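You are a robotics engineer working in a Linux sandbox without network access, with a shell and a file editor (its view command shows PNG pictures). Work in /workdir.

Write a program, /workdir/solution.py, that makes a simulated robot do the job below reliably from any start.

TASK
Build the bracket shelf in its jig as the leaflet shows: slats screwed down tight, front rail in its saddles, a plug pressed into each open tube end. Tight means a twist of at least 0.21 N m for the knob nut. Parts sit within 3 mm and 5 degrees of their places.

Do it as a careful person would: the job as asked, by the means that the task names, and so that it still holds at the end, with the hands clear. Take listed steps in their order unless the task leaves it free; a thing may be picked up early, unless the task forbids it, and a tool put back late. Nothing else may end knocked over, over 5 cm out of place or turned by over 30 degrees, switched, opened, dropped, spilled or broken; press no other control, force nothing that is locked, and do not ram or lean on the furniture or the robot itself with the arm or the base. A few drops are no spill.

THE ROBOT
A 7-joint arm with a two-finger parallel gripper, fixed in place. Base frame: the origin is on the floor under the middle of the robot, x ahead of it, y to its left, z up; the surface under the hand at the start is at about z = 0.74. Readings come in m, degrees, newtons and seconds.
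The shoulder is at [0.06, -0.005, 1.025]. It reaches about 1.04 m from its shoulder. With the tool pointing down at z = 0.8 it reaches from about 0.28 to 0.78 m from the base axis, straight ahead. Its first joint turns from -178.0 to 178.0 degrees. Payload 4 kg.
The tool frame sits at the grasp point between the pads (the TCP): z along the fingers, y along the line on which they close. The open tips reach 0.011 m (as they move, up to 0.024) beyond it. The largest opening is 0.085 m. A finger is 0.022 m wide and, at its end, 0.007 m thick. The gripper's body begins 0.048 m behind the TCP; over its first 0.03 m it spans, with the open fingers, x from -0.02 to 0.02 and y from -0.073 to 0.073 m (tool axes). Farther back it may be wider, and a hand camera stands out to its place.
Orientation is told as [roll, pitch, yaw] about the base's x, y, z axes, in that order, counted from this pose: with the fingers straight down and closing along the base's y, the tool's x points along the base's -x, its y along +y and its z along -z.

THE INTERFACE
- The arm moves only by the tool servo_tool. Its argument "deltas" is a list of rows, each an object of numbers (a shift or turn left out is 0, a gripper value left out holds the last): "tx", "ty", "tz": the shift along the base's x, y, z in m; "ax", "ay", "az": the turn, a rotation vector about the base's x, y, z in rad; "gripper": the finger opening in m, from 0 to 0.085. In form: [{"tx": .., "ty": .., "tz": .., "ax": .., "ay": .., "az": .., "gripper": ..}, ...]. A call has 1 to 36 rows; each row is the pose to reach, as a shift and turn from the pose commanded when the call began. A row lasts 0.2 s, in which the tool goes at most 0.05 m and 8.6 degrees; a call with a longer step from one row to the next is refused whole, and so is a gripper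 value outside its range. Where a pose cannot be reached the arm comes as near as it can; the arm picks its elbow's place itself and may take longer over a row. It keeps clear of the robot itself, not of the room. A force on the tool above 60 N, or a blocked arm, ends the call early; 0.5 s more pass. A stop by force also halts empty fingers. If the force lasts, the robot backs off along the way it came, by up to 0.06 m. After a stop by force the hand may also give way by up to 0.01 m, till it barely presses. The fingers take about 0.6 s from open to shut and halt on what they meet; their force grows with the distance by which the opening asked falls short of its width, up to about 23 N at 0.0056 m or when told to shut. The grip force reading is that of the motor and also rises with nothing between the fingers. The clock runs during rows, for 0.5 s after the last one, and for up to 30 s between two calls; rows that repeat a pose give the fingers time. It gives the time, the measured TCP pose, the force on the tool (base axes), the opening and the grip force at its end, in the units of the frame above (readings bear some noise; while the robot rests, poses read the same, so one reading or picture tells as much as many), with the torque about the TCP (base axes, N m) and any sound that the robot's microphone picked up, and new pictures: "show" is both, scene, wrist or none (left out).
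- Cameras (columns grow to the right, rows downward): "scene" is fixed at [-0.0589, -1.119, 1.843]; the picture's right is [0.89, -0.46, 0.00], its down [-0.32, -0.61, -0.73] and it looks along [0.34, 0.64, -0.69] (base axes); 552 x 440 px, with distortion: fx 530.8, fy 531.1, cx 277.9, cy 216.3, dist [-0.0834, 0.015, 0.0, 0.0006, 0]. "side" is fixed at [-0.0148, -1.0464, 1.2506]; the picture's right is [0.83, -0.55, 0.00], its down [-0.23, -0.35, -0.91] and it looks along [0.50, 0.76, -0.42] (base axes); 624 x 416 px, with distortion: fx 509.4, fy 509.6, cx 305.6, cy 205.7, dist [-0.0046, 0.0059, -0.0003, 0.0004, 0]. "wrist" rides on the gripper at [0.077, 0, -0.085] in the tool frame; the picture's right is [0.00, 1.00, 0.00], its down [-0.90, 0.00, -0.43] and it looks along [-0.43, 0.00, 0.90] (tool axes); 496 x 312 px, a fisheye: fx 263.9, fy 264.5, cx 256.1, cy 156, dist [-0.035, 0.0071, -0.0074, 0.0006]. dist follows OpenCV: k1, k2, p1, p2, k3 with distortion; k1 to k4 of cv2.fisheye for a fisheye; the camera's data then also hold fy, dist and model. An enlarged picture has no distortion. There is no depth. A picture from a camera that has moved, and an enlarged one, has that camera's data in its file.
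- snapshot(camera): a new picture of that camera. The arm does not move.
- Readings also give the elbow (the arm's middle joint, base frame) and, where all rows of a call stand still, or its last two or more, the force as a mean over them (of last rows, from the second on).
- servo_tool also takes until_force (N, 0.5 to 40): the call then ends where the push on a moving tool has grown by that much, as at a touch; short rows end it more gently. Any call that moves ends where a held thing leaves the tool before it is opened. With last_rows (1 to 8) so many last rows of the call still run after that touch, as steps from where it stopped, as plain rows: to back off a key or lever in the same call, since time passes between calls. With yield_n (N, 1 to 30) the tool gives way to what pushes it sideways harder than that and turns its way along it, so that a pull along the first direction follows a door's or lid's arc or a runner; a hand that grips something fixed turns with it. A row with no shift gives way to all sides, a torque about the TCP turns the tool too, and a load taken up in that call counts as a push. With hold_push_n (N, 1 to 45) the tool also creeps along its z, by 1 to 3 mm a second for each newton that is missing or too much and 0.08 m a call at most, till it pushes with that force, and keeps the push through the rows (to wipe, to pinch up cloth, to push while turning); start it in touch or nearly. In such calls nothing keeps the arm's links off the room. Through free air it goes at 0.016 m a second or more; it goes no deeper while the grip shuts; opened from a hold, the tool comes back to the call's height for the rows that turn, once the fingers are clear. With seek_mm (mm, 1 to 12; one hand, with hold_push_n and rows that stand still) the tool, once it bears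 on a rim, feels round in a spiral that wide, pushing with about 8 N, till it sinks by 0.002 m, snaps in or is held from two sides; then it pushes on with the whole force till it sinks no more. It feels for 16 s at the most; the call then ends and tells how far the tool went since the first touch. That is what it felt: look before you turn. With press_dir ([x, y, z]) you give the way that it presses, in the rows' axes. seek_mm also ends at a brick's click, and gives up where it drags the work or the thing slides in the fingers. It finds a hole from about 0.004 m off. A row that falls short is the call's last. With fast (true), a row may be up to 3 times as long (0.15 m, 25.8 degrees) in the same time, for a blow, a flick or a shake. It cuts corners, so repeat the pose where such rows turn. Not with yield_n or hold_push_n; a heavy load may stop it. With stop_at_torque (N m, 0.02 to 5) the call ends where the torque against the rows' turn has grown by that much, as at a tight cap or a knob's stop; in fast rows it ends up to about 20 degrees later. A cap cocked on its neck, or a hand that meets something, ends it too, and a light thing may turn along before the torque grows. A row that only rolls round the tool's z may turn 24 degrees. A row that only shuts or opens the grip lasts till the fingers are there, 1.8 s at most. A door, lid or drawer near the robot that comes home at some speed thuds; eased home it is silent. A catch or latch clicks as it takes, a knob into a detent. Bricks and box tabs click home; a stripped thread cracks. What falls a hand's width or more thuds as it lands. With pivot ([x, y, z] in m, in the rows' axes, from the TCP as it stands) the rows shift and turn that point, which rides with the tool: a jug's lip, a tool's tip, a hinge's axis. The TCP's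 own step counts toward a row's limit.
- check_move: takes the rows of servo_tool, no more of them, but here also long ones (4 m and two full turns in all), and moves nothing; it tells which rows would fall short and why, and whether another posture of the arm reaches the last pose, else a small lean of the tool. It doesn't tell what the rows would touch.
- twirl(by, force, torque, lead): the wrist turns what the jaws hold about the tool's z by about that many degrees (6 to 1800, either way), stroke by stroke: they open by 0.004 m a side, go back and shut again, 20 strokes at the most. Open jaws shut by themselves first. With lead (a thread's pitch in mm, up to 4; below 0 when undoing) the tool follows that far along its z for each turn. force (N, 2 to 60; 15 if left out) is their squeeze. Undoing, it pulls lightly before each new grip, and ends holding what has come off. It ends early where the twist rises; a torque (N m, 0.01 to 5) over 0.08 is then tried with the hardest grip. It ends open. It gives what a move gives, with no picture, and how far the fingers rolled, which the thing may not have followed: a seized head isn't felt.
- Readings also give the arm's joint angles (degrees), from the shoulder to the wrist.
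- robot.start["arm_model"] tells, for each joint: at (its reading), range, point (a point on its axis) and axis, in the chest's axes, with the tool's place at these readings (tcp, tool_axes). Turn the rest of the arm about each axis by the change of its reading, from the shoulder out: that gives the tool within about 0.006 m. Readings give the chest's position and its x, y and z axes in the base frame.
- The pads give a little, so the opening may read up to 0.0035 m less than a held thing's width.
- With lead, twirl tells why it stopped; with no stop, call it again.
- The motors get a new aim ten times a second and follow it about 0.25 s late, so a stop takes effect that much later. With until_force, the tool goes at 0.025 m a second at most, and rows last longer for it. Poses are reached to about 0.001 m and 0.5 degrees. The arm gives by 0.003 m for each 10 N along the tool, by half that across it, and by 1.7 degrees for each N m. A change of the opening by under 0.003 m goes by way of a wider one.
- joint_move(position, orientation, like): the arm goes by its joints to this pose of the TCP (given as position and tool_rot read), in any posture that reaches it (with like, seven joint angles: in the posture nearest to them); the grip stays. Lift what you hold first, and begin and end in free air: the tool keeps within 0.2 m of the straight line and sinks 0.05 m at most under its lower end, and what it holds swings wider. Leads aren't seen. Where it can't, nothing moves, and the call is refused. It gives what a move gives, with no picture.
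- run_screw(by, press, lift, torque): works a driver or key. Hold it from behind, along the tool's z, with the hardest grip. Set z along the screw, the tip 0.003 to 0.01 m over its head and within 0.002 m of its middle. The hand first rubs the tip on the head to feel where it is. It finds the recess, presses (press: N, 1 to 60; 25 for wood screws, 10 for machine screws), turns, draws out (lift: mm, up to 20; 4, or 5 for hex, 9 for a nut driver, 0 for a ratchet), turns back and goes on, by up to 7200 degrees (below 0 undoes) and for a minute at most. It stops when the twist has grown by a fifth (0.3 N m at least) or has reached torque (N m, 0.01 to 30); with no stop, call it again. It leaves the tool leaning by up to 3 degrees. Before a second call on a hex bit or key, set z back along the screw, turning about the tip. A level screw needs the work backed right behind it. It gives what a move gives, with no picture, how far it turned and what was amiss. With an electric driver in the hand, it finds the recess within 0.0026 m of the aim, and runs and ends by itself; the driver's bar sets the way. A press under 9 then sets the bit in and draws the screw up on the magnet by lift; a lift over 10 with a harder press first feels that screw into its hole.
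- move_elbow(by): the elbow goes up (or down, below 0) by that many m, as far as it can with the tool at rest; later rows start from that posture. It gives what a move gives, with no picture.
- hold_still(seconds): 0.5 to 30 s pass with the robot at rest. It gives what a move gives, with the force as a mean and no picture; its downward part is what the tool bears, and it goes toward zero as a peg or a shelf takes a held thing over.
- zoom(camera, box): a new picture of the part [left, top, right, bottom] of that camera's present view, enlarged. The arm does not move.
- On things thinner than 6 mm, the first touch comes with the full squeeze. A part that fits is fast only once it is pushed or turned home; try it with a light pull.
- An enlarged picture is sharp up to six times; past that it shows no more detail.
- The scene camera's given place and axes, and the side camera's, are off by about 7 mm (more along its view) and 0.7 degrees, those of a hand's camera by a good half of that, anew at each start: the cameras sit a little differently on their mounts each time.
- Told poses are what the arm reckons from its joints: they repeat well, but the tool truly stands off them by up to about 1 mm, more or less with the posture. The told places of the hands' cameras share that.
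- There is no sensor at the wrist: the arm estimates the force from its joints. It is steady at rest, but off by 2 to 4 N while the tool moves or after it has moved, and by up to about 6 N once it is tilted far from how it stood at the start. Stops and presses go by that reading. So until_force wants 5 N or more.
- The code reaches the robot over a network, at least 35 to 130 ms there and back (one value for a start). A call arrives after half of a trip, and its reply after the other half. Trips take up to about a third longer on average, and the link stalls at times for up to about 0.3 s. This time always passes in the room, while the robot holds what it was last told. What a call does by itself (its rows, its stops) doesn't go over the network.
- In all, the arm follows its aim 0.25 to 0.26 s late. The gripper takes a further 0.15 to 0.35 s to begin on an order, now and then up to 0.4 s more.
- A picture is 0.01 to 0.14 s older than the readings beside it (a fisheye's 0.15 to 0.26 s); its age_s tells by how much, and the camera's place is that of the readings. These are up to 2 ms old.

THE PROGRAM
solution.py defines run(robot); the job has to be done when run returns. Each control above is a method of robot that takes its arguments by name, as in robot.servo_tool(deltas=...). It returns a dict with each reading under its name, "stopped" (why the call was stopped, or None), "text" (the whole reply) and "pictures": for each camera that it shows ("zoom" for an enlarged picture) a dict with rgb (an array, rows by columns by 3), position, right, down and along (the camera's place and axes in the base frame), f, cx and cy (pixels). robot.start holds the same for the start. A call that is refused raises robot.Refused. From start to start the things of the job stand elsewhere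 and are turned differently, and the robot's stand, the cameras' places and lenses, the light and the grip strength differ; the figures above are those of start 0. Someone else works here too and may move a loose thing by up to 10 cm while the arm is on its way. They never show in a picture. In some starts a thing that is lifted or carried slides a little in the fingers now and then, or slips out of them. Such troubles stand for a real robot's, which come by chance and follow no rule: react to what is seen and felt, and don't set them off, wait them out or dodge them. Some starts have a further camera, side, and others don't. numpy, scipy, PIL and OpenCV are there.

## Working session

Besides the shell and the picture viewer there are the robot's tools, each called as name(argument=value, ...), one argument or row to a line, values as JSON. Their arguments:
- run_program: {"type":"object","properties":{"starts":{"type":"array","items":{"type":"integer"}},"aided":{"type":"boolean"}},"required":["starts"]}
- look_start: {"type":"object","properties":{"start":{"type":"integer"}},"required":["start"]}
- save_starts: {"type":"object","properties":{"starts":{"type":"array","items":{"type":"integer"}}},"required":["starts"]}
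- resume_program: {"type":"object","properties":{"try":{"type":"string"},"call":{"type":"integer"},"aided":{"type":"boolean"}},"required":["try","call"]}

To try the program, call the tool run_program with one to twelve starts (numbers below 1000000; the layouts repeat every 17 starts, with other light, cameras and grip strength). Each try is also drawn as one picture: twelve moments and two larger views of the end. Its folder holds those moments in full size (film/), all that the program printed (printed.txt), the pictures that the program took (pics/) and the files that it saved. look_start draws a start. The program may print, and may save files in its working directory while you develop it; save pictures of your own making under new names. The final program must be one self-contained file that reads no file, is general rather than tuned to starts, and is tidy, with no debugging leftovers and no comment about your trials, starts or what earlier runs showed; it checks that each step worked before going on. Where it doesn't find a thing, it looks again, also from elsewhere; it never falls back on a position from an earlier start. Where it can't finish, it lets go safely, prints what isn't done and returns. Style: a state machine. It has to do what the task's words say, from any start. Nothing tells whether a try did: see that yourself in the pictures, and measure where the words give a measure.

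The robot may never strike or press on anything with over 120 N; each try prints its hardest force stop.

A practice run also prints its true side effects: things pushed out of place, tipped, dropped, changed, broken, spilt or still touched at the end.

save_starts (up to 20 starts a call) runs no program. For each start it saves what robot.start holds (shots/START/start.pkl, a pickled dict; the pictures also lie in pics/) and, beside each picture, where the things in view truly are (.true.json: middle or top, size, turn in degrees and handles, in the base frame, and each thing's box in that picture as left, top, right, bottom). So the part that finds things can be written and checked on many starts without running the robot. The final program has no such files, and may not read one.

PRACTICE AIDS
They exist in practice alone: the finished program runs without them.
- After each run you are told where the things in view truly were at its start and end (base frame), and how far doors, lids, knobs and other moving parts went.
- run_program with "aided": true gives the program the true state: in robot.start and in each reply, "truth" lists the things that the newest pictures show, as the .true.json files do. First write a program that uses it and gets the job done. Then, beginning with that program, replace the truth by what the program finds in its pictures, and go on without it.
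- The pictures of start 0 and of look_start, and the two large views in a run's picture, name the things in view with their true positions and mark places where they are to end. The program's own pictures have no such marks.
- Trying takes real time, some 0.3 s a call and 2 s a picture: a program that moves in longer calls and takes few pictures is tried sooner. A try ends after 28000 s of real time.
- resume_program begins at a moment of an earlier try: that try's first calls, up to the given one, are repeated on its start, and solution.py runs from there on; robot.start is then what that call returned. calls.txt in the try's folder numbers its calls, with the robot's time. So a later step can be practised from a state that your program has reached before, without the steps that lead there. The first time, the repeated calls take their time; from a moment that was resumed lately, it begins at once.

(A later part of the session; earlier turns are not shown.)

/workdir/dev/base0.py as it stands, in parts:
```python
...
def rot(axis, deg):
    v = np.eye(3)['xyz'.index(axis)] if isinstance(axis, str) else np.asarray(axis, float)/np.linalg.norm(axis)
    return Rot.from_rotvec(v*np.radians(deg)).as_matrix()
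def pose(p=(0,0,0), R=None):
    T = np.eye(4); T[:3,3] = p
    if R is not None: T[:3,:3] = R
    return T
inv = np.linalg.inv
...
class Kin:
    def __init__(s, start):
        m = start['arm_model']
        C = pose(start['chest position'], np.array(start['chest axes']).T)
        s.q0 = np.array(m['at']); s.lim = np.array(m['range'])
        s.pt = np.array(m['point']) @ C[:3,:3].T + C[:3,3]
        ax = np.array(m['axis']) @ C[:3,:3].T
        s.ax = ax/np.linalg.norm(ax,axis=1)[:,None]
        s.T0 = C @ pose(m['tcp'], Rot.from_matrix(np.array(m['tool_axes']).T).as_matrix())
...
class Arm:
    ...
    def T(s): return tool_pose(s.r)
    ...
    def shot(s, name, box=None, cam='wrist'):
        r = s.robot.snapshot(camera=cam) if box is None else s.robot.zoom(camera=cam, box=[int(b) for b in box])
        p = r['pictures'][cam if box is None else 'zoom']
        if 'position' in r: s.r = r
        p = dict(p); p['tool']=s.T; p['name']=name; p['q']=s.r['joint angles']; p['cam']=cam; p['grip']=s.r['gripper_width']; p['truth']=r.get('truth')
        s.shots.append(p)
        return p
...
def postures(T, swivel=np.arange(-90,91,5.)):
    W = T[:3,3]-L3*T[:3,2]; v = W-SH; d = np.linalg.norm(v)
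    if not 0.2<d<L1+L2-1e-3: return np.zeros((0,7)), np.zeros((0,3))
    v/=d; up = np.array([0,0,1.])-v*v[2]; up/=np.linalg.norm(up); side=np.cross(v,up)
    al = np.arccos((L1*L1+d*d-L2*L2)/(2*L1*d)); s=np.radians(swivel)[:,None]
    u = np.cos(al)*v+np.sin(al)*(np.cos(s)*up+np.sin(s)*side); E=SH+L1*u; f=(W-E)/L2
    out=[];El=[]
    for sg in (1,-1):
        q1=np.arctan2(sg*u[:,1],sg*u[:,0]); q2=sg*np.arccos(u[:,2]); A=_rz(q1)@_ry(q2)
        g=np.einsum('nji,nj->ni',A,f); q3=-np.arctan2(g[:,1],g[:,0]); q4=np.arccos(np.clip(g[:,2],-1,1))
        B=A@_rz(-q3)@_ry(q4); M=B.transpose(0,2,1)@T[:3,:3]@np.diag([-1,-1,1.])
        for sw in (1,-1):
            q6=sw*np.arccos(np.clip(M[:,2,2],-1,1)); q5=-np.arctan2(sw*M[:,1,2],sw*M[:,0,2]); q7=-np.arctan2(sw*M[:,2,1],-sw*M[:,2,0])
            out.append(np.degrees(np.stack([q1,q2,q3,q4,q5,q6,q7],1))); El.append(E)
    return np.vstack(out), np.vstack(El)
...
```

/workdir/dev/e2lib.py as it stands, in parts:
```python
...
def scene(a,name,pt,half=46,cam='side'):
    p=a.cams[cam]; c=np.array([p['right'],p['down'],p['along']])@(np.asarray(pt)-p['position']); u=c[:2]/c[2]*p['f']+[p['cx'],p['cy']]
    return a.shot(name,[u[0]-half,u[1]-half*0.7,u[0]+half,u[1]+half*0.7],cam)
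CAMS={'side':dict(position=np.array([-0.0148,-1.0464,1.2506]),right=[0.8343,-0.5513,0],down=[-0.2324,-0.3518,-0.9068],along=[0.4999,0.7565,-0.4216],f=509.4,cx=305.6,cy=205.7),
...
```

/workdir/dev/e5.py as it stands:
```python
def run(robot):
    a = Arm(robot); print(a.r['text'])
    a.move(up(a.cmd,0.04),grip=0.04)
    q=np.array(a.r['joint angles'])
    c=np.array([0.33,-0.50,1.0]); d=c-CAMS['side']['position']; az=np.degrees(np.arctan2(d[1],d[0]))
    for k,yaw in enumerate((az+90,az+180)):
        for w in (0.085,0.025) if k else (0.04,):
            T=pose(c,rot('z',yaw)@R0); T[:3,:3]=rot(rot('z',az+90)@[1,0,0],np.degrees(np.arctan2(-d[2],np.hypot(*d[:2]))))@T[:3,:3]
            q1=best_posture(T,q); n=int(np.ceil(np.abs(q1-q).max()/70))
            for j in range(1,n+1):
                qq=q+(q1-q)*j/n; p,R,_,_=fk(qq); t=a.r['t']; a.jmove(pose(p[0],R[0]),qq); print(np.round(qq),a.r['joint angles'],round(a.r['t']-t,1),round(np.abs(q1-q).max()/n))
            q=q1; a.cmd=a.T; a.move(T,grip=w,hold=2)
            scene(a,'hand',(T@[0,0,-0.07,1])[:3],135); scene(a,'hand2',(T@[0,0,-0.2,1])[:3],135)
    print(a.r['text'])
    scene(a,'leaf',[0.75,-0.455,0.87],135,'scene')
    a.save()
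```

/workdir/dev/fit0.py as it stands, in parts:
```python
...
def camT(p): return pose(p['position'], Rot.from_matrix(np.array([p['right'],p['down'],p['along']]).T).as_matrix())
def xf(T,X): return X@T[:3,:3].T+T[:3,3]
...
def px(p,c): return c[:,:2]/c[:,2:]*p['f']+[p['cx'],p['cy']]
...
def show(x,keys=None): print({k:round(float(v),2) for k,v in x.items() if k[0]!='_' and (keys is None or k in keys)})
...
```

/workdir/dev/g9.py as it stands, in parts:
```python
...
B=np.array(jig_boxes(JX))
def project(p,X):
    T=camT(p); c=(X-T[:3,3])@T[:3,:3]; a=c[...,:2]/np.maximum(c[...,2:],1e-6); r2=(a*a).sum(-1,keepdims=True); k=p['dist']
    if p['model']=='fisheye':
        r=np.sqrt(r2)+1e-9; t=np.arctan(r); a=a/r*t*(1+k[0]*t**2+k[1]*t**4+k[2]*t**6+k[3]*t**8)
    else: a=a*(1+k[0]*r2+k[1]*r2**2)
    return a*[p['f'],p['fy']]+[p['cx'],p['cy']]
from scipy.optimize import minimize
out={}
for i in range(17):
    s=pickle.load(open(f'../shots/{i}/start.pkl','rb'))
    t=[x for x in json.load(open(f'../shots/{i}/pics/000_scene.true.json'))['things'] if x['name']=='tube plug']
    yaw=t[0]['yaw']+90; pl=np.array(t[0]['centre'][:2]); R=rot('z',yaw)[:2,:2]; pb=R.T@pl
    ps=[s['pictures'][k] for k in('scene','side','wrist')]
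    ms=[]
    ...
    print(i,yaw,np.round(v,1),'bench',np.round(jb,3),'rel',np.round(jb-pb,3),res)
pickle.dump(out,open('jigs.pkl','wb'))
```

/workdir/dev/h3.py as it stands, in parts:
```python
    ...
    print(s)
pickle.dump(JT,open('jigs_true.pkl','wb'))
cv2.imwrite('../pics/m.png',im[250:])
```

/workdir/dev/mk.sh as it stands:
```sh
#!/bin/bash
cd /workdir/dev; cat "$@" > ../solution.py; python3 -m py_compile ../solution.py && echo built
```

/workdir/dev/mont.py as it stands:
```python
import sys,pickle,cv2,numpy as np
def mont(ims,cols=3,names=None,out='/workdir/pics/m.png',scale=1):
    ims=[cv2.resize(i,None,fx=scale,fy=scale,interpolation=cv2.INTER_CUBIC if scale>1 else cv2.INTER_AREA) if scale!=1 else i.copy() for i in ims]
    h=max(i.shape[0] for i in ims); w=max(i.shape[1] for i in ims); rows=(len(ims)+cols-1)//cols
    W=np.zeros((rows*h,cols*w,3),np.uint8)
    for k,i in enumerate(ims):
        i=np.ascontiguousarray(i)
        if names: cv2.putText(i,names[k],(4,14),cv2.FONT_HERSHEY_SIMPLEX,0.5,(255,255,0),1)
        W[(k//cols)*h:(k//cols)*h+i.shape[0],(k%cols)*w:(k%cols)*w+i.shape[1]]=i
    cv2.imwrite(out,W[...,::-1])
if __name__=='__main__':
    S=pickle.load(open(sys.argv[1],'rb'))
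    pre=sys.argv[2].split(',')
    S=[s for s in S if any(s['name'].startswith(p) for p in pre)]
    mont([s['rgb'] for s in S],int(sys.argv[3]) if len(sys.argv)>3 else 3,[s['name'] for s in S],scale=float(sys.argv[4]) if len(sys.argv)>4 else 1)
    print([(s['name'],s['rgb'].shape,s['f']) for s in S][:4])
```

View /workdir/pics/m.png

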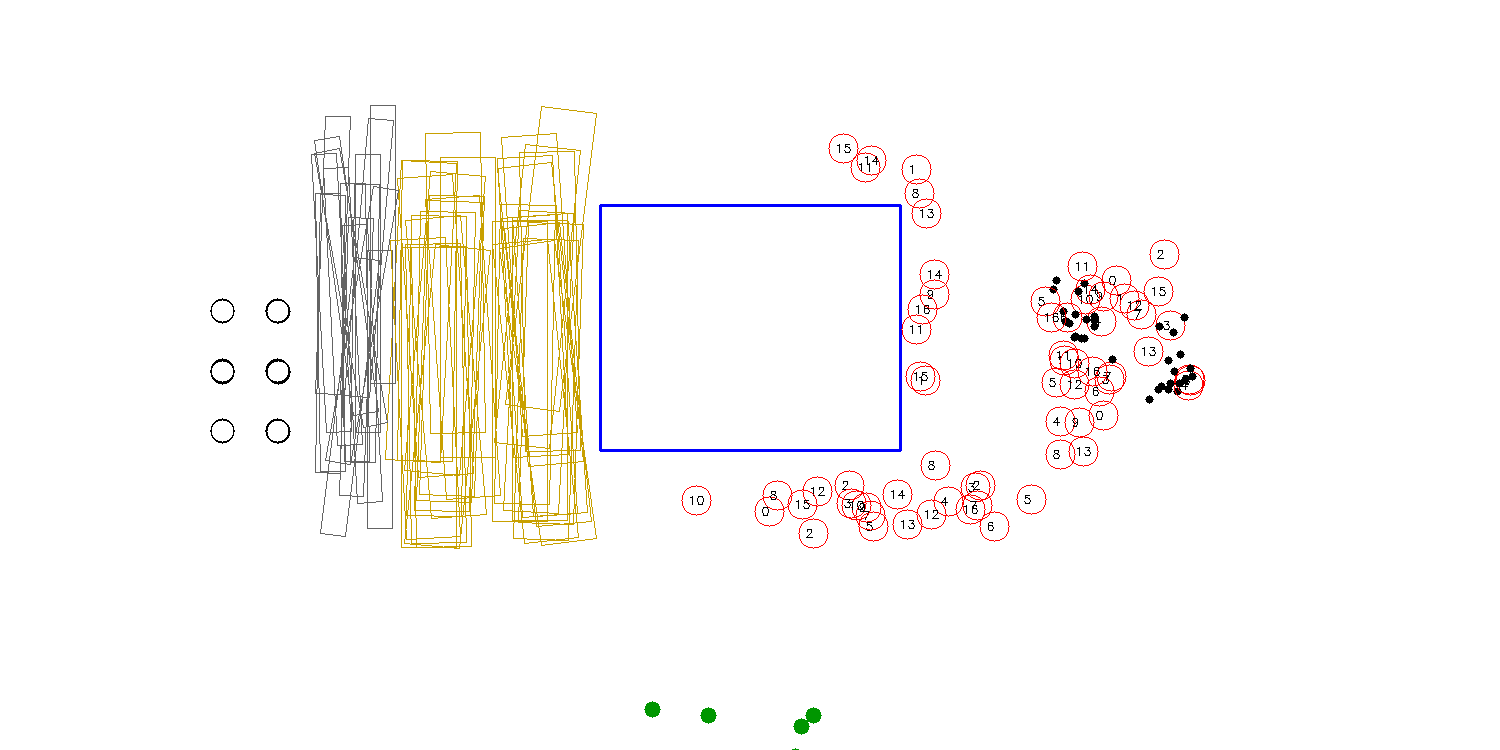

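```bash
cd /workdir/dev; python3 - <<'E'
s=open('e2lib.py').read()
s=s.replace("    return a.shot(name,[u[0]-half","    u=np.clip(u,[half,half*0.7],np.array([624,416] if cam=='side' else [552,440])-[half,half*0.7])\n    return a.shot(name,[u[0]-half")
open('e2lib.py','w').write(s)
s=open('e5.py').read()
s=s.replace("c=np.array([0.33,-0.50,1.0])","c=np.array([0.33,-0.50,0.87])").replace("; scene(a,'hand2',(T@[0,0,-0.2,1])[:3],135)","").replace("(T@[0,0,-0.07,1])[:3],135","(T@[0,0,-0.1,1])[:3],170")
open('e5.py','w').write(s)
E
sh mk.sh base0.py e2lib.py e5.py
```

```text
built
```

run_program(
  starts=[0],
)

```text
start 0: the program ran to its end; ended at 20 s after 12 calls; force stops 0; side effects: none; picture: runs/013_start0/film.png
truly, at the start (base frame, m): shelf bracket middle [0.448, -0.417, 0.752], turned 170.0 degrees; shelf bracket middle [0.38, -0.51, 0.752], turned 159.0 degrees; pine slat middle [0.396, 0.097, 0.747], turned -2.0 degrees; pine slat middle [0.446, 0.203, 0.747], turned -5.0 degrees; front rail middle [0.446, 0.283, 0.752], turned -1.0 degrees; knob nut middle [0.258, -0.121, 0.75], turned 43.0 degrees; knob nut middle [0.489, -0.468, 0.75], turned -84.0 degrees; knob nut middle [0.354, -0.455, 0.75], turned -56.0 degrees; knob nut middle [0.39, -0.541, 0.75], turned -108.0 degrees; tube plug middle [0.338, 0.426, 0.758], turned -90.0 degrees; tube plug middle [0.338, 0.37, 0.758], turned -90.0 degrees; tube plug middle [0.398, 0.426, 0.758], turned -90.0 degrees; tube plug middle [0.398, 0.37, 0.758], turned -90.0 degrees; tube plug middle [0.458, 0.426, 0.758], turned -90.0 degrees; tube plug middle [0.458, 0.37, 0.758], turned -90.0 degrees
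truly, at the end (base frame, m): shelf bracket middle [0.448, -0.417, 0.752], turned 170.0 degrees; shelf bracket middle [0.38, -0.51, 0.752], turned 159.0 degrees; pine slat middle [0.396, 0.097, 0.747], turned -2.0 degrees; pine slat middle [0.446, 0.203, 0.747], turned -5.0 degrees; front rail middle [0.446, 0.283, 0.752], turned -1.0 degrees; knob nut middle [0.258, -0.121, 0.75], turned 43.0 degrees; knob nut middle [0.489, -0.468, 0.75], turned -84.0 degrees; knob nut middle [0.354, -0.455, 0.75], turned -56.0 degrees; knob nut middle [0.39, -0.541, 0.75], turned -108.0 degrees; tube plug middle [0.338, 0.426, 0.758], turned -90.0 degrees; tube plug middle [0.338, 0.37, 0.758], turned -90.0 degrees; tube plug middle [0.398, 0.426, 0.758], turned -90.0 degrees; tube plug middle [0.398, 0.37, 0.758], turned -90.0 degrees; tube plug middle [0.458, 0.426, 0.758], turned -90.0 degrees; tube plug middle [0.458, 0.37, 0.758], turned -90.0 degrees; shelf leaflet middle [0.758, -0.455, 0.873], turned -82.0 degrees
t: 0.0
position: [0.4253, -0.1762, 1.075]
tool_rot: [0.0, -0.2, 0.0]
ft_force: [0.0, 0.0, 0.0]
ft_torque: [0.0, 0.0, 0.0]
gripper_width: 0.0851
grip_force: 0.0
joint angles: [3.2, 14.3, 38.3, 87.3, -8.9, 81.4, -144.4]
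elbow: [0.168, -0.001, 1.4319]
chest position: [-0.0001, 0.0002, 1.0248]
chest axes: [[1.0, 0.0004, 0.0], [-0.0004, 1.0, 0.0], [0.0, 0.0, 1.0]]
[-19.  27.  23.  86.  13.  67. -77.] [-18.0, 26.6, 25.1, 86.5, 12.3, 67.0, -76.2] 4.2 68
[-41.  41.   7.  91.  35.  46. -10.] [-39.9, 40.7, 9.9, 91.1, 33.5, 45.4, -8.4] 4.1 68
[-41.  41.   7.  91.  35.  46.  35.] [-41.5, 40.6, 7.5, 91.0, 35.4, 46.2, 35.3] 3.0 45
[-41.  41.   7.  91.  35.  46.  80.] [-42.3, 40.6, 6.1, 91.0, 36.5, 46.6, 79.4] 3.0 45
t: 19.9
position: [0.33, -0.5004, 0.87]
tool_rot: [0.0, -30.2, -122.3]
ft_force: [-0.2, 4.0, 0.3]
mean force: [-0.41, 4.12, 0.29]
ft_torque: [-0.58, 0.06, 0.1]
gripper_width: 0.0253
grip_force: 0.1
joint angles: [-42.8, 40.5, 5.8, 90.7, 36.1, 46.7, 80.0]
elbow: [0.2571, -0.1901, 1.344]
joints allow a turn about the tool's z of: [330.0, -110.0]
chest position: [-0.0001, 0.0002, 1.0248]
chest axes: [[1.0, 0.0, 0.0], [0.0, 1.0, 0.0], [0.0, 0.0, 1.0]]
```

```bash
cd /workdir/dev; r=$(ls -d ../runs/* | tail -1); cat > h4.py <<E
from fit0 import *
S=pickle.load(open('$r/shots.pkl','rb')); ims=[]
for s in S[:3]:
    im=cv2.resize(s['rgb'],None,fx=2,fy=2,interpolation=cv2.INTER_CUBIC); im=(255*(im/255)**0.6).astype(np.uint8)
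    M=inv(camT(s))@s['tool']; ax=0 if not ims else 1
    for z in np.arange(-0.3,0.041,0.02):
        for x in np.arange(-0.12,0.121,0.02):
            p=np.zeros(3); p[ax]=x; p[2]=z; u=px(s,xf(M,p[None]))[0]*2
            cv2.circle(im,(int(u[0]),int(u[1])),2 if abs(x)>1e-6 and abs(z)>1e-6 else 3,(255,255,0) if abs(x)>1e-6 and abs(z)>1e-6 else (255,0,0),-1)
    ims.append(im[:,300:950])
mont(ims,3)
E
python3 h4.py
```

```text
(no output)
```

View /workdir/pics/m.png

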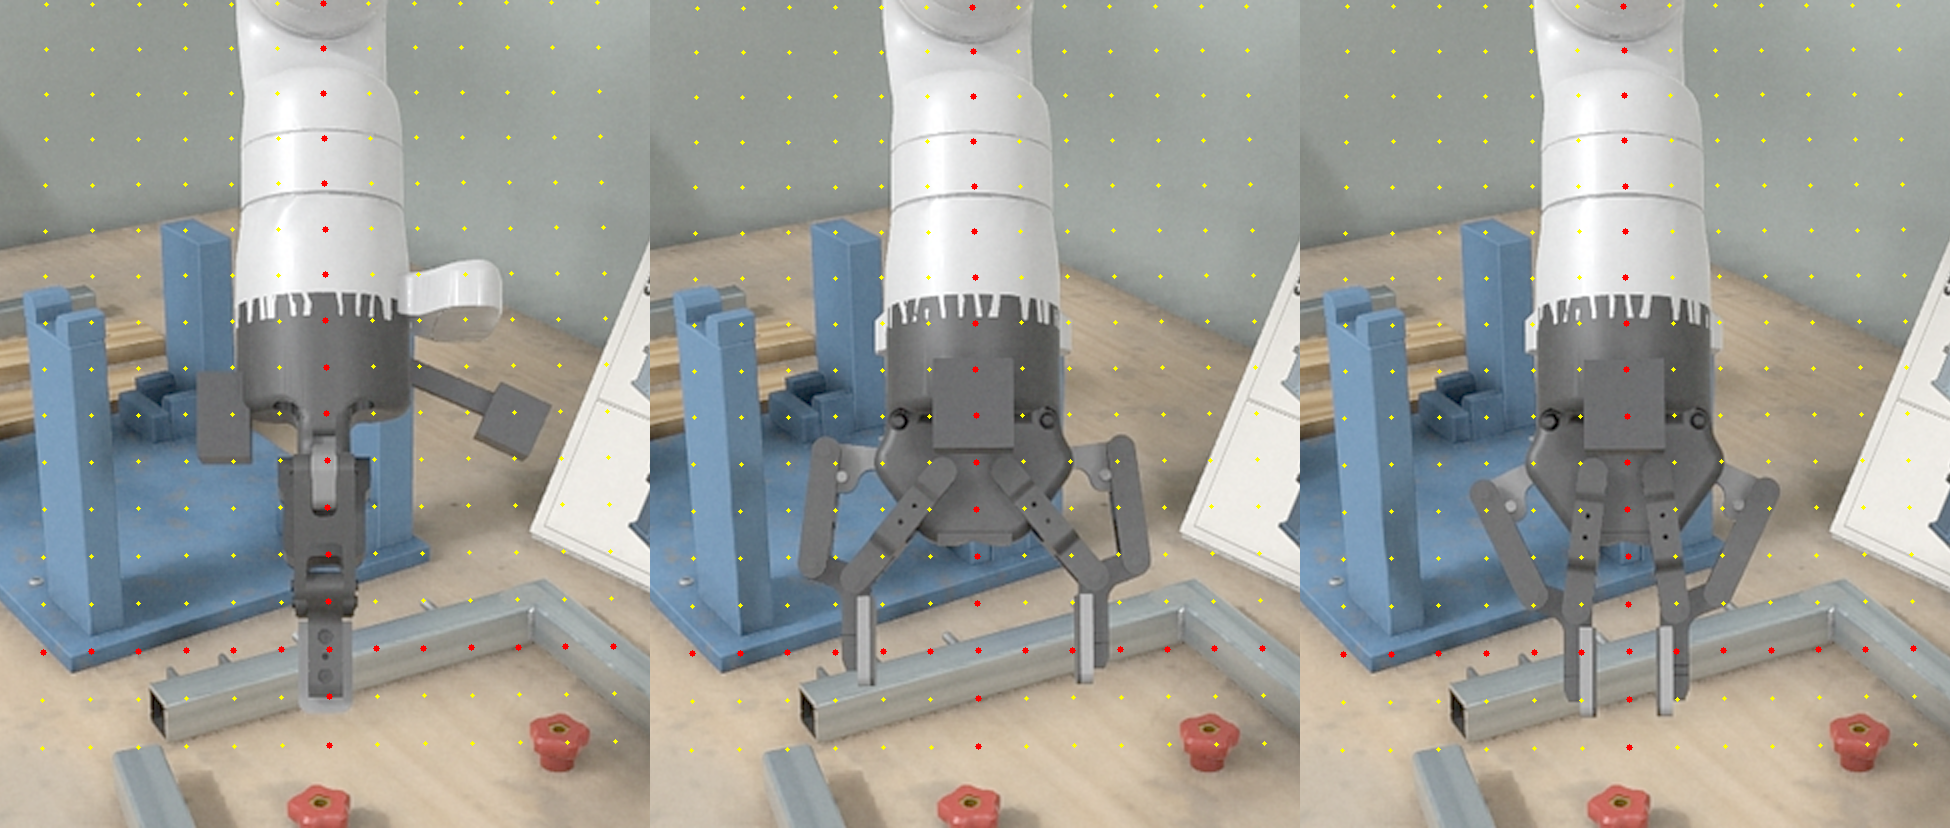

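```bash
cd /workdir/dev; cat > h5.py <<'E'
from fit0 import *
src=open('g9.py').read(); exec(src[src.index('def project'):src.index('from scipy.optimize import minimize')])
Js=pickle.load(open('jigs.pkl','rb')); JT=pickle.load(open('jigs_true.pkl','rb'))
ims=[]
for i in (0,1,2,5,7,11,13,14,15,16,8,3):
    s=pickle.load(open(f'../shots/{i}/start.pkl','rb')); x,y,yaw=JT[i]; J=pose([x,y,0.74],rot('z',yaw))
    p=max((s['pictures'][k] for k in ('scene','side')),key=lambda p:p['position'][2])
    gx,gy=np.meshgrid(np.arange(0.5,-0.45,-0.003),np.arange(0.75,-0.85,-0.003),indexing='ij')
    u=project(p,xf(J,np.stack([gx,gy,0*gx],-1))).astype(np.float32)
    im=cv2.remap(p['rgb'],u[...,0],u[...,1],cv2.INTER_LINEAR)
    P=lambda x,y:(int((0.75-y)/0.003),int((0.5-x)/0.003))
    cv2.rectangle(im,P(-0.2,-0.15),P(0.045,0.15),(255,255,0),1)
    for x in np.arange(-0.4,0.5,0.1):
        for y in np.arange(-0.8,0.75,0.1): cv2.circle(im,P(x,y),1,(255,0,0),-1)
    ims.append(im)
mont(ims,3)
E
python3 h5.py
```

```text
(no output)
```

View /workdir/pics/m.png

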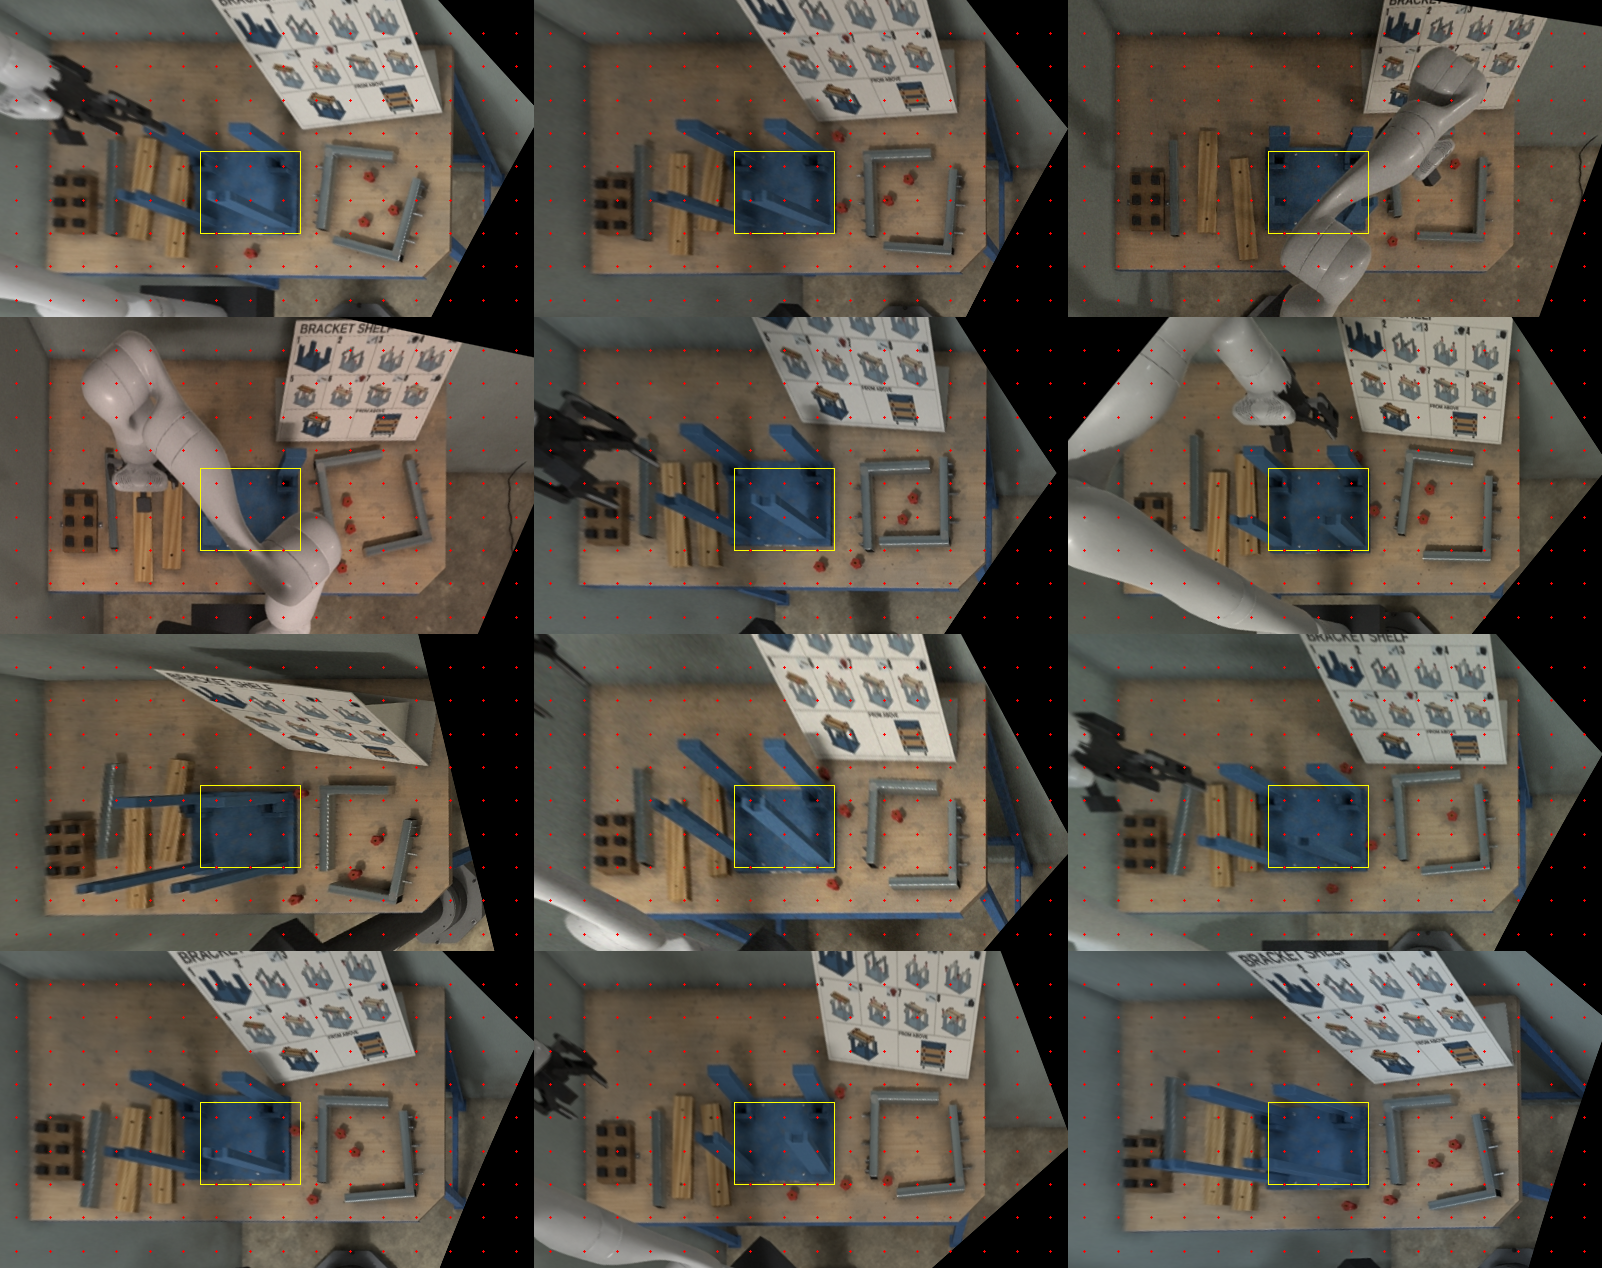

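```bash
mkdir -p /workdir/src && cd /workdir/src && cat > a_geometry.py <<'E'
"""Builds the bracket shelf in its jig, in the order that the leaflet shows.

The hand camera finds the jig and the parts by fitting their shapes to its pictures. Every
grasp and journey is planned against those shapes, and every step is checked by touch and by
sight before the state machine at the end of this file goes on to the next.
"""
import itertools

import cv2
import numpy as np
from scipy.spatial.transform import Rotation

MM = 0.001
inv = np.linalg.inv
norm = np.linalg.norm


class Setback(Exception):
    """A step did not go as it should; the message says what was seen or felt."""


# ---------------------------------------------------------------- poses (4 x 4 matrices)

def pose(position=(0, 0, 0), rotation=np.eye(3)):
    result = np.eye(4)
    result[:3, :3], result[:3, 3] = rotation, position
    return result


def shift(x=0.0, y=0.0, z=0.0):
    return pose((x, y, z))


def screw(motion):
    """The pose given by a shift and a rotation vector."""
    return pose(motion[:3], cv2.Rodrigues(np.array(motion[3:], float))[0])


def turn(axis, degrees):
    return screw(np.radians(degrees) * np.eye(6)[3 + "xyz".index(axis)])


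def apply(frame, points):
    return np.asarray(points) @ frame[:3, :3].T + frame[:3, 3]


def rotation_between(start, end):
    return Rotation.from_matrix(end[:3, :3] @ start[:3, :3].T).as_rotvec()


def apart(first, second):
    """The distance and the angle in degrees between two poses."""
    return norm(first[:3, 3] - second[:3, 3]), np.degrees(norm(rotation_between(first, second)))


def between(start, end, step, degrees):
    """Evenly spaced poses on the straight way from start (left out) to end."""
    distance, angle = apart(start, end)
    count = max(1, int(np.ceil(max(distance / step, angle / degrees))))
    way, swing = end[:3, 3] - start[:3, 3], rotation_between(start, end)
    return [pose(start[:3, 3] + share * way, cv2.Rodrigues(share * swing)[0] @ start[:3, :3])
            for share in np.arange(1, count + 1) / count]


def heading(frame):
    return np.degrees(np.arctan2(frame[1, 0], frame[0, 0]))


def about(point, motion):
    """A motion carried out about a point instead of the origin."""
    return pose(point) @ motion @ pose(-np.asarray(point))


E
cat > b_shapes.py <<'E'
# ---------------------------------------------------------------- shapes (given in mm)

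class Shape:
    """A solid made of boxes, with samples along the edges that a picture can show.

    A box is (x0, x1, y0, y1, z0, z1, edge radius). An edge sample holds a point, the normals
    of the two faces that meet there, their rounding, and whether it is the rim of a dark hole.
    """

    def __init__(self, boxes, rims=(), spacing=2.0, box_edges=True):
        self.boxes = np.array(boxes, float) * MM
        edges = [self._box_edges(spacing * MM)] if box_edges else []
        self.edges = np.vstack(edges + list(rims))

    def _box_edges(self, spacing):
        found = []
        for box, axis, (s1, s2) in itertools.product(self.boxes, range(3), itertools.product((-1, 1), repeat=2)):
            limits, radius = box[:6].reshape(3, 2), box[6]
            a1, a2 = (axis + 1) % 3, (axis + 2) % 3
            low, high = limits[axis]
            margin = min(radius + MM, 0.3 * (high - low))
            rows = np.zeros((max(2, int((high - low) / spacing)), 11))
            rows[:, axis] = np.linspace(low + margin, high - margin, len(rows))
            rows[:, a1], rows[:, a2] = limits[a1, int(s1 > 0)], limits[a2, int(s2 > 0)]
            rows[:, 3 + a1], rows[:, 6 + a2], rows[:, 9] = s1, s2, radius
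            found.append(rows)
        rows = np.vstack(found)
        point, n1, n2 = rows[:, :3], 0.2 * MM * rows[:, 3:6], 0.2 * MM * rows[:, 6:9]
        covered = [self.distance(point + nudge) < 0 for nudge in (n1 - n2, n2 - n1, n1 + n2)]
        return rows[~np.any(covered, axis=0)]

    def distance(self, points):
        """How far points (in the shape's frame) are outside it."""
        nearest = np.inf
        for box in self.boxes:
            out = np.maximum(box[0:6:2] - points, points - box[1:6:2])
            nearest = np.minimum(nearest, norm(np.maximum(out, 0), axis=-1) + np.minimum(out.max(axis=-1), 0))
        return nearest

    def hides(self, points, eye):
        """Whether the shape stands between each of the points and the eye."""
        way = (eye - points + 1e-12)[:, None]
        low = (self.boxes[:, 0:6:2] - points[:, None]) / way
        high = (self.boxes[:, 1:6:2] - points[:, None]) / way
        enter, leave = np.minimum(low, high).max(axis=2), np.maximum(low, high).min(axis=2)
        return ((enter < leave) & (leave > 0) & (enter < 1)).any(axis=1)

    def points(self, spacing):
        """Points that fill the shape out to its corners."""
        grids = [np.meshgrid(*[np.linspace(low, high, int((high - low) / spacing) + 2)
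                               for low, high in box[:6].reshape(3, 2)]) for box in self.boxes]
        return np.vstack([np.reshape(grid, (3, -1)).T for grid in grids])


def rim(face, outline, normals, radius=0.0, hole=True):
    """Edge samples along an outline (mm) in the xy plane of face, whose z is the surface normal."""
    count = len(outline)
    flat = np.zeros((count, 1))
    return np.c_[apply(face, np.c_[outline * MM, flat]), np.tile(face[:3, 2], (count, 1)),
                 np.c_[normals, flat] @ face[:3, :3].T, flat + radius * MM, flat + hole]


def round_hole(face, radius):
    angles = np.radians(np.arange(0, 360, 10))
    ring = np.c_[np.cos(angles), np.sin(angles)]
    return rim(face, radius * ring, -ring)


def square_hole(face, half):
    sides = np.repeat([[1, 0], [0, 1], [-1, 0], [0, -1]], 17, axis=0)
    along = np.tile(np.linspace(2 - half, half - 2, 17), 4)[:, None]
    return rim(face, half * sides + along * sides[:, ::-1], -sides)


def mirrored(box):
    """A box and its mirror image in the xz plane."""
    return [box, (*box[:2], -box[3], -box[2], *box[4:])]


def star_rims():
    """The upper and lower edge of a knob's five-lobed head."""
    angles = np.radians(np.arange(0, 360, 4))
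    outline = (13.2 + 1.8 * np.cos(5 * angles))[:, None] * np.c_[np.cos(angles), np.sin(angles)]
    along = np.roll(outline, -1, axis=0) - np.roll(outline, 1, axis=0)
    normals = np.c_[along[:, 1], -along[:, 0]] / norm(along, axis=1)[:, None]
    return [rim(face, outline, normals, 2.0, hole=False)
            for face in (shift(z=21 * MM), shift(z=11 * MM) @ turn("x", 180))]


# The jig's frame is on the bench top, midway between its sockets; x points away from the robot.
JIG = Shape([(-200, 45, -150, 150, 0, 12, 1.5)] + [box for half in (
    (-182, -160.5, 82, 138, 12, 187, 1.5), (-182, -160.5, 82, 97, 187, 202, 1.5),
    (-182, -160.5, 123, 138, 187, 202, 1.5), (13, 39.5, 82, 138, 12, 152, 1.5),
    (-28.3, -13.5, 82, 138, 12, 34, 2), (-13.5, 13, 82, 97, 12, 34, 2),
    (-13.5, 13, 123, 138, 12, 34, 2)) for box in mirrored(half)], spacing=5)

# A bracket's frame is under the foot of its upright; its arm points along -x.
STUDS_X, SADDLE_X, ARM_TOP = (-55 * MM, -135 * MM), -203.5 * MM, 200 * MM
UPRIGHT_END = shift(z=ARM_TOP)
ARM_END = shift(x=-237.5 * MM, z=187.5 * MM) @ turn("y", -90)
BRACKET = Shape([(-12.5, 12.5, -12.5, 12.5, 0, 200, 1.5), (-237.5, -12.5, -12.5, 12.5, 175, 200, 1.5),
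                 (-58, -52, -3, 3, 200, 228, 2.9), (-138, -132, -3, 3, 200, 228, 2.9),
                 (-189, -185, -10, 10, 200, 213, 0.3), (-222, -218, -10, 10, 200, 213, 0.3)],
                [square_hole(UPRIGHT_END, 11), square_hole(ARM_END, 11)])

# Slat and rail lie along x with their frame under their middle.
SLAT = Shape([(-150, 150, -27.5, 27.5, 0, 15, 1.0)],
             [round_hole(shift(x=x * MM, z=15 * MM), 4.0) for x in (-110, 110)], spacing=3)
RAIL_ENDS = [shift(x=side * 139 * MM, z=12.5 * MM) @ turn("y", side * 90) for side in (1, -1)]
RAIL = Shape([(-139, 139, -12.5, 12.5, 0, 25, 1.5)], [square_hole(end, 11) for end in RAIL_ENDS])

# A plug's frame is under its cap, where the tube's end comes to lie; a knob's is under its hub.
PLUG = Shape([(-12.5, 12.5, -12.5, 12.5, 0, 10, 1.5), (-10.5, 10.5, -10.5, 10.5, -15, 0, 1.0)], spacing=1.2)
KNOB = Shape([(-11, 11, -11, 11, 11, 20.9, 0), (-6, 6, -6, 6, 0, 11, 0)],
             star_rims() + [round_hole(shift(z=21 * MM), 3.0)], box_edges=False)

# In the jig's frame: the bench with the walls at its left and back, and the free bench top.
BENCH = Shape([(-320, 390, -600, 600, -50, 0, 0)], spacing=500)
WALLS = Shape([(-900, 500, 600, 700, -500, 900, 0), (390, 500, -900, 700, -500, 900, 0)], spacing=500)
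BENCH_AREA = (-0.315, 0.30, -0.595, 0.595)

# The leaflet's board leans back from its lower edge.
LEAFLET = Shape([(0, 6, -210, 210, 0, 320, 0)], spacing=10)
LEAFLET_LEAN = turn("y", 35)


class Thing:
    """A shape at a place."""

    def __init__(self, kind, shape, place):
        self.kind, self.shape, self.place = kind, shape, place


E
cat > c_arm.py <<'E'
# ---------------------------------------------------------------- the arm's geometry

UPPER_ARM, FOREARM, HAND = 0.4208, 0.3143, 0.3095
DOWN = turn("x", 180)               # fingers down, camera towards +x
LEVEL_READING = turn("y", 180)      # the tool when its orientation reads zero
MOUNT = pose((0.077, 0, -0.085), np.array([[0, 1, 0], [-0.9026, 0, -0.4305], [-0.4305, 0, 0.9026]]).T)


def fingertip(opening):
    """How far the fingertips reach beyond the TCP."""
    return np.sqrt(0.05715 ** 2 - (opening / 2 - 0.0065) ** 2) - 0.0334


def hand_shape(opening):
    """Fingers, linkage and palm in the tool's frame."""
    side, tip = opening / 2 / MM, fingertip(opening) / MM
    halves = [(-11, 11, side, side + 7, tip - 38, tip, 0), (-9, 9, side + 7, side + 14, tip - 44, tip - 6, 0),
              (-15, 15, side, side + 30, tip - 56, tip - 38, 0), (-20, 20, 0, 62 + side / 4, -95, tip - 60, 0)]
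    return Shape([box for half in halves for box in mirrored(half)], spacing=200)


def hand_balls(opening):
    """Balls (x, y, z, radius) that fill the whole hand with its camera and wrist."""
    fingers = hand_shape(opening).points(0.014)
    balls = [(0, 0, z, 38) for z in range(-125, -260, -18)] + [(0, 0, -280, 44), (0, 0, -310, 50)]
    balls += [(x, y, -100, 18) for x in (-16, 16) for y in (-16, 16)]
    balls += [(-44, y, z, 14) for y in (-9, 9) for z in (-92, -110)]
    balls += [(82, y, -100, 18) for y in (-6, 6)] + [(55, 0, -112, 10)]
    balls += [(58, y, -150, 21) for y in (-30, -10, 10, 30)]
    return np.vstack([np.c_[fingers, np.zeros(len(fingers))], np.array(balls) * MM])


def _rotations(axis, angles):
    return Rotation.from_rotvec(np.outer(angles, np.eye(3)["xyz".index(axis)])).as_matrix()


class Kinematics:
    """The arm as shoulder, elbow and wrist points; joint angles in degrees."""

    FLIP = np.diag([-1.0, -1.0, 1.0])
    SWIVELS = np.radians(np.arange(-90, 91, 6.0))[:, None]

    def __init__(self, start):
        model = start["arm_model"]
        chest = pose(start["chest position"], np.array(start["chest axes"]).T)
        self.shoulder = apply(chest, [*model["point"][0][:2], model["point"][1][2]])
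        self.limits = np.array(model["range"])

    def forward(self, joints):
        """The tool's poses and the elbow's places for rows of joint angles."""
        q = np.radians(np.atleast_2d(joints)).T
        upper = _rotations("z", q[0]) @ _rotations("y", q[1])
        lower = upper @ _rotations("z", -q[2]) @ _rotations("y", q[3])
        hand = lower @ _rotations("z", -q[4]) @ _rotations("y", q[5]) @ _rotations("z", -q[6]) @ self.FLIP
        elbows = self.shoulder + UPPER_ARM * upper[:, :, 2]
        tools = np.tile(np.eye(4), (len(hand), 1, 1))
        tools[:, :3, :3], tools[:, :3, 3] = hand, elbows + FOREARM * lower[:, :, 2] + HAND * hand[:, :, 2]
        return tools, elbows

    def postures(self, tool):
        """Joint angles that reach a pose, for each swivel of the elbow and either bend of the wrist."""
        line = tool[:3, 3] - HAND * tool[:3, 2] - self.shoulder
        reach = norm(line)
        if not 0.2 < reach < UPPER_ARM + FOREARM - 0.006:
            return None
        ahead = line / reach
        side = np.cross(ahead, [0, 0, 1]) / np.hypot(*ahead[:2])
        lift = np.arccos((UPPER_ARM ** 2 + reach ** 2 - FOREARM ** 2) / (2 * UPPER_ARM * reach))
        out = np.cos(self.SWIVELS) * np.cross(side, ahead) + np.sin(self.SWIVELS) * side
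        upper_way = np.cos(lift) * ahead + np.sin(lift) * out
        sense = np.where(upper_way[:, :2] @ ahead[:2] < 0, -1, 1)
        q1 = np.arctan2(sense * upper_way[:, 1], sense * upper_way[:, 0])
        q2 = sense * np.arccos(upper_way[:, 2])
        upper = _rotations("z", q1) @ _rotations("y", q2)
        fore = np.einsum("nji,nj->ni", upper, (line - UPPER_ARM * upper_way) / FOREARM)
        q3, q4 = -np.arctan2(fore[:, 1], fore[:, 0]), np.arccos(np.clip(fore[:, 2], -1, 1))
        lower = upper @ _rotations("z", -q3) @ _rotations("y", q4)
        wrist = lower.transpose(0, 2, 1) @ tool[:3, :3] @ self.FLIP
        return np.degrees(np.vstack([
            np.c_[q1, q2, q3, q4, -np.arctan2(bend * wrist[:, 1, 2], bend * wrist[:, 0, 2]),
                  bend * np.arccos(np.clip(wrist[:, 2, 2], -1, 1)),
                  -np.arctan2(bend * wrist[:, 2, 1], -bend * wrist[:, 2, 0])] for bend in (1, -1)]))

    def margins(self, joints):
        return np.minimum(joints - self.limits[:, 0], self.limits[:, 1] - joints)


E
cd ../dev; python3 - <<'E'
import pickle,numpy as np
exec(''.join(open('../src/'+f).read() for f in('a_geometry.py','b_shapes.py','c_arm.py')))
for i in (0,1,3,9,20,35):
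    s=pickle.load(open(f'../shots/{i}/start.pkl','rb')); k=Kinematics(s); T,E=k.forward(s['joint angles'])
    print(k.shoulder.round(4),(T[0,:3,3]-s['position']).round(4),(E[0]-s['elbow']).round(4), np.round(s['arm_model']['point'][:2],4).tolist())
    Q=k.postures(T[0]); j=np.abs(Q-s['joint angles']).max(1).argmin(); print(Q[j].round(),s['joint angles'])
print(len(hand_balls(0.04)),[len(x.edges) for x in (JIG,BRACKET,SLAT,RAIL,PLUG,KNOB)])
E
```

```text
[5.9900e-02 2.0000e-04 1.0248e+00] [-0.0084  0.0012  0.0016] [-0.0043  0.007   0.0007] [[0.06, 0.0, -0.1284], [0.0603, -0.0054, 0.0]]
[   3.   14.   38.   87.   -9.   81. -144.] [3.2, 14.3, 38.3, 87.3, -8.9, 81.4, -144.4]
[ 6.0000e-02 -1.0000e-04  1.0248e+00] [-0.0076 -0.0006  0.0014] [-0.0036  0.0058  0.0011] [[0.06, 0.0, -0.1284], [0.0607, -0.0053, 0.0]]
[  11.   13.   39.   80.   -8.   90. -153.] [7.3, 12.8, 33.4, 79.7, -6.9, 89.7, -154.5]
[6.0000e-02 1.0000e-04 1.0247e+00] [-0.0002 -0.0125 -0.0061] [-0.0055 -0.0087 -0.0024] [[0.06, 0.0, -0.1284], [0.0646, 0.0028, 0.0]]
[ 98.   4.  93.  90.  -4.  90. 174.] [121.5, -29.9, 69.0, 89.9, 28.4, 100.3, 130.2]
[ 6.0000e-02 -2.0000e-04  1.0248e+00] [-0.0031  0.003   0.0006] [0.0025 0.0057 0.0002] [[0.06, 0.0, -0.1284], [0.056, -0.0036, 0.0]]
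[ -66.    4.    0.   78.   -0.   97. -114.] [-48.1, 4.6, 20.0, 78.2, -1.6, 97.5, -112.1]
[ 0.0599 -0.      1.0248] [ 0.0113  0.0007 -0.0038] [ 0.0072  0.0062 -0.0019] [[0.06, 0.0, -0.1284], [0.0579, -0.005, 0.0]]
[-22.  21. -58.  86.  18.  83. 143.] [-22.4, 21.6, -59.2, 85.7, 18.7, 83.1, 142.9]
[6.0200e-02 1.0000e-04 1.0249e+00] [-0.0008 -0.013  -0.0058] [-0.005  -0.009  -0.0028] [[0.06, 0.0, -0.1284], [0.0647, 0.0026, 0.0]]
[ 96.   4.  93.  88.  -3.  93. 176.] [119.4, -28.9, 69.1, 87.5, 27.7, 102.3, 133.1]
505 [1208, 1314, 564, 788, 308, 216]
```

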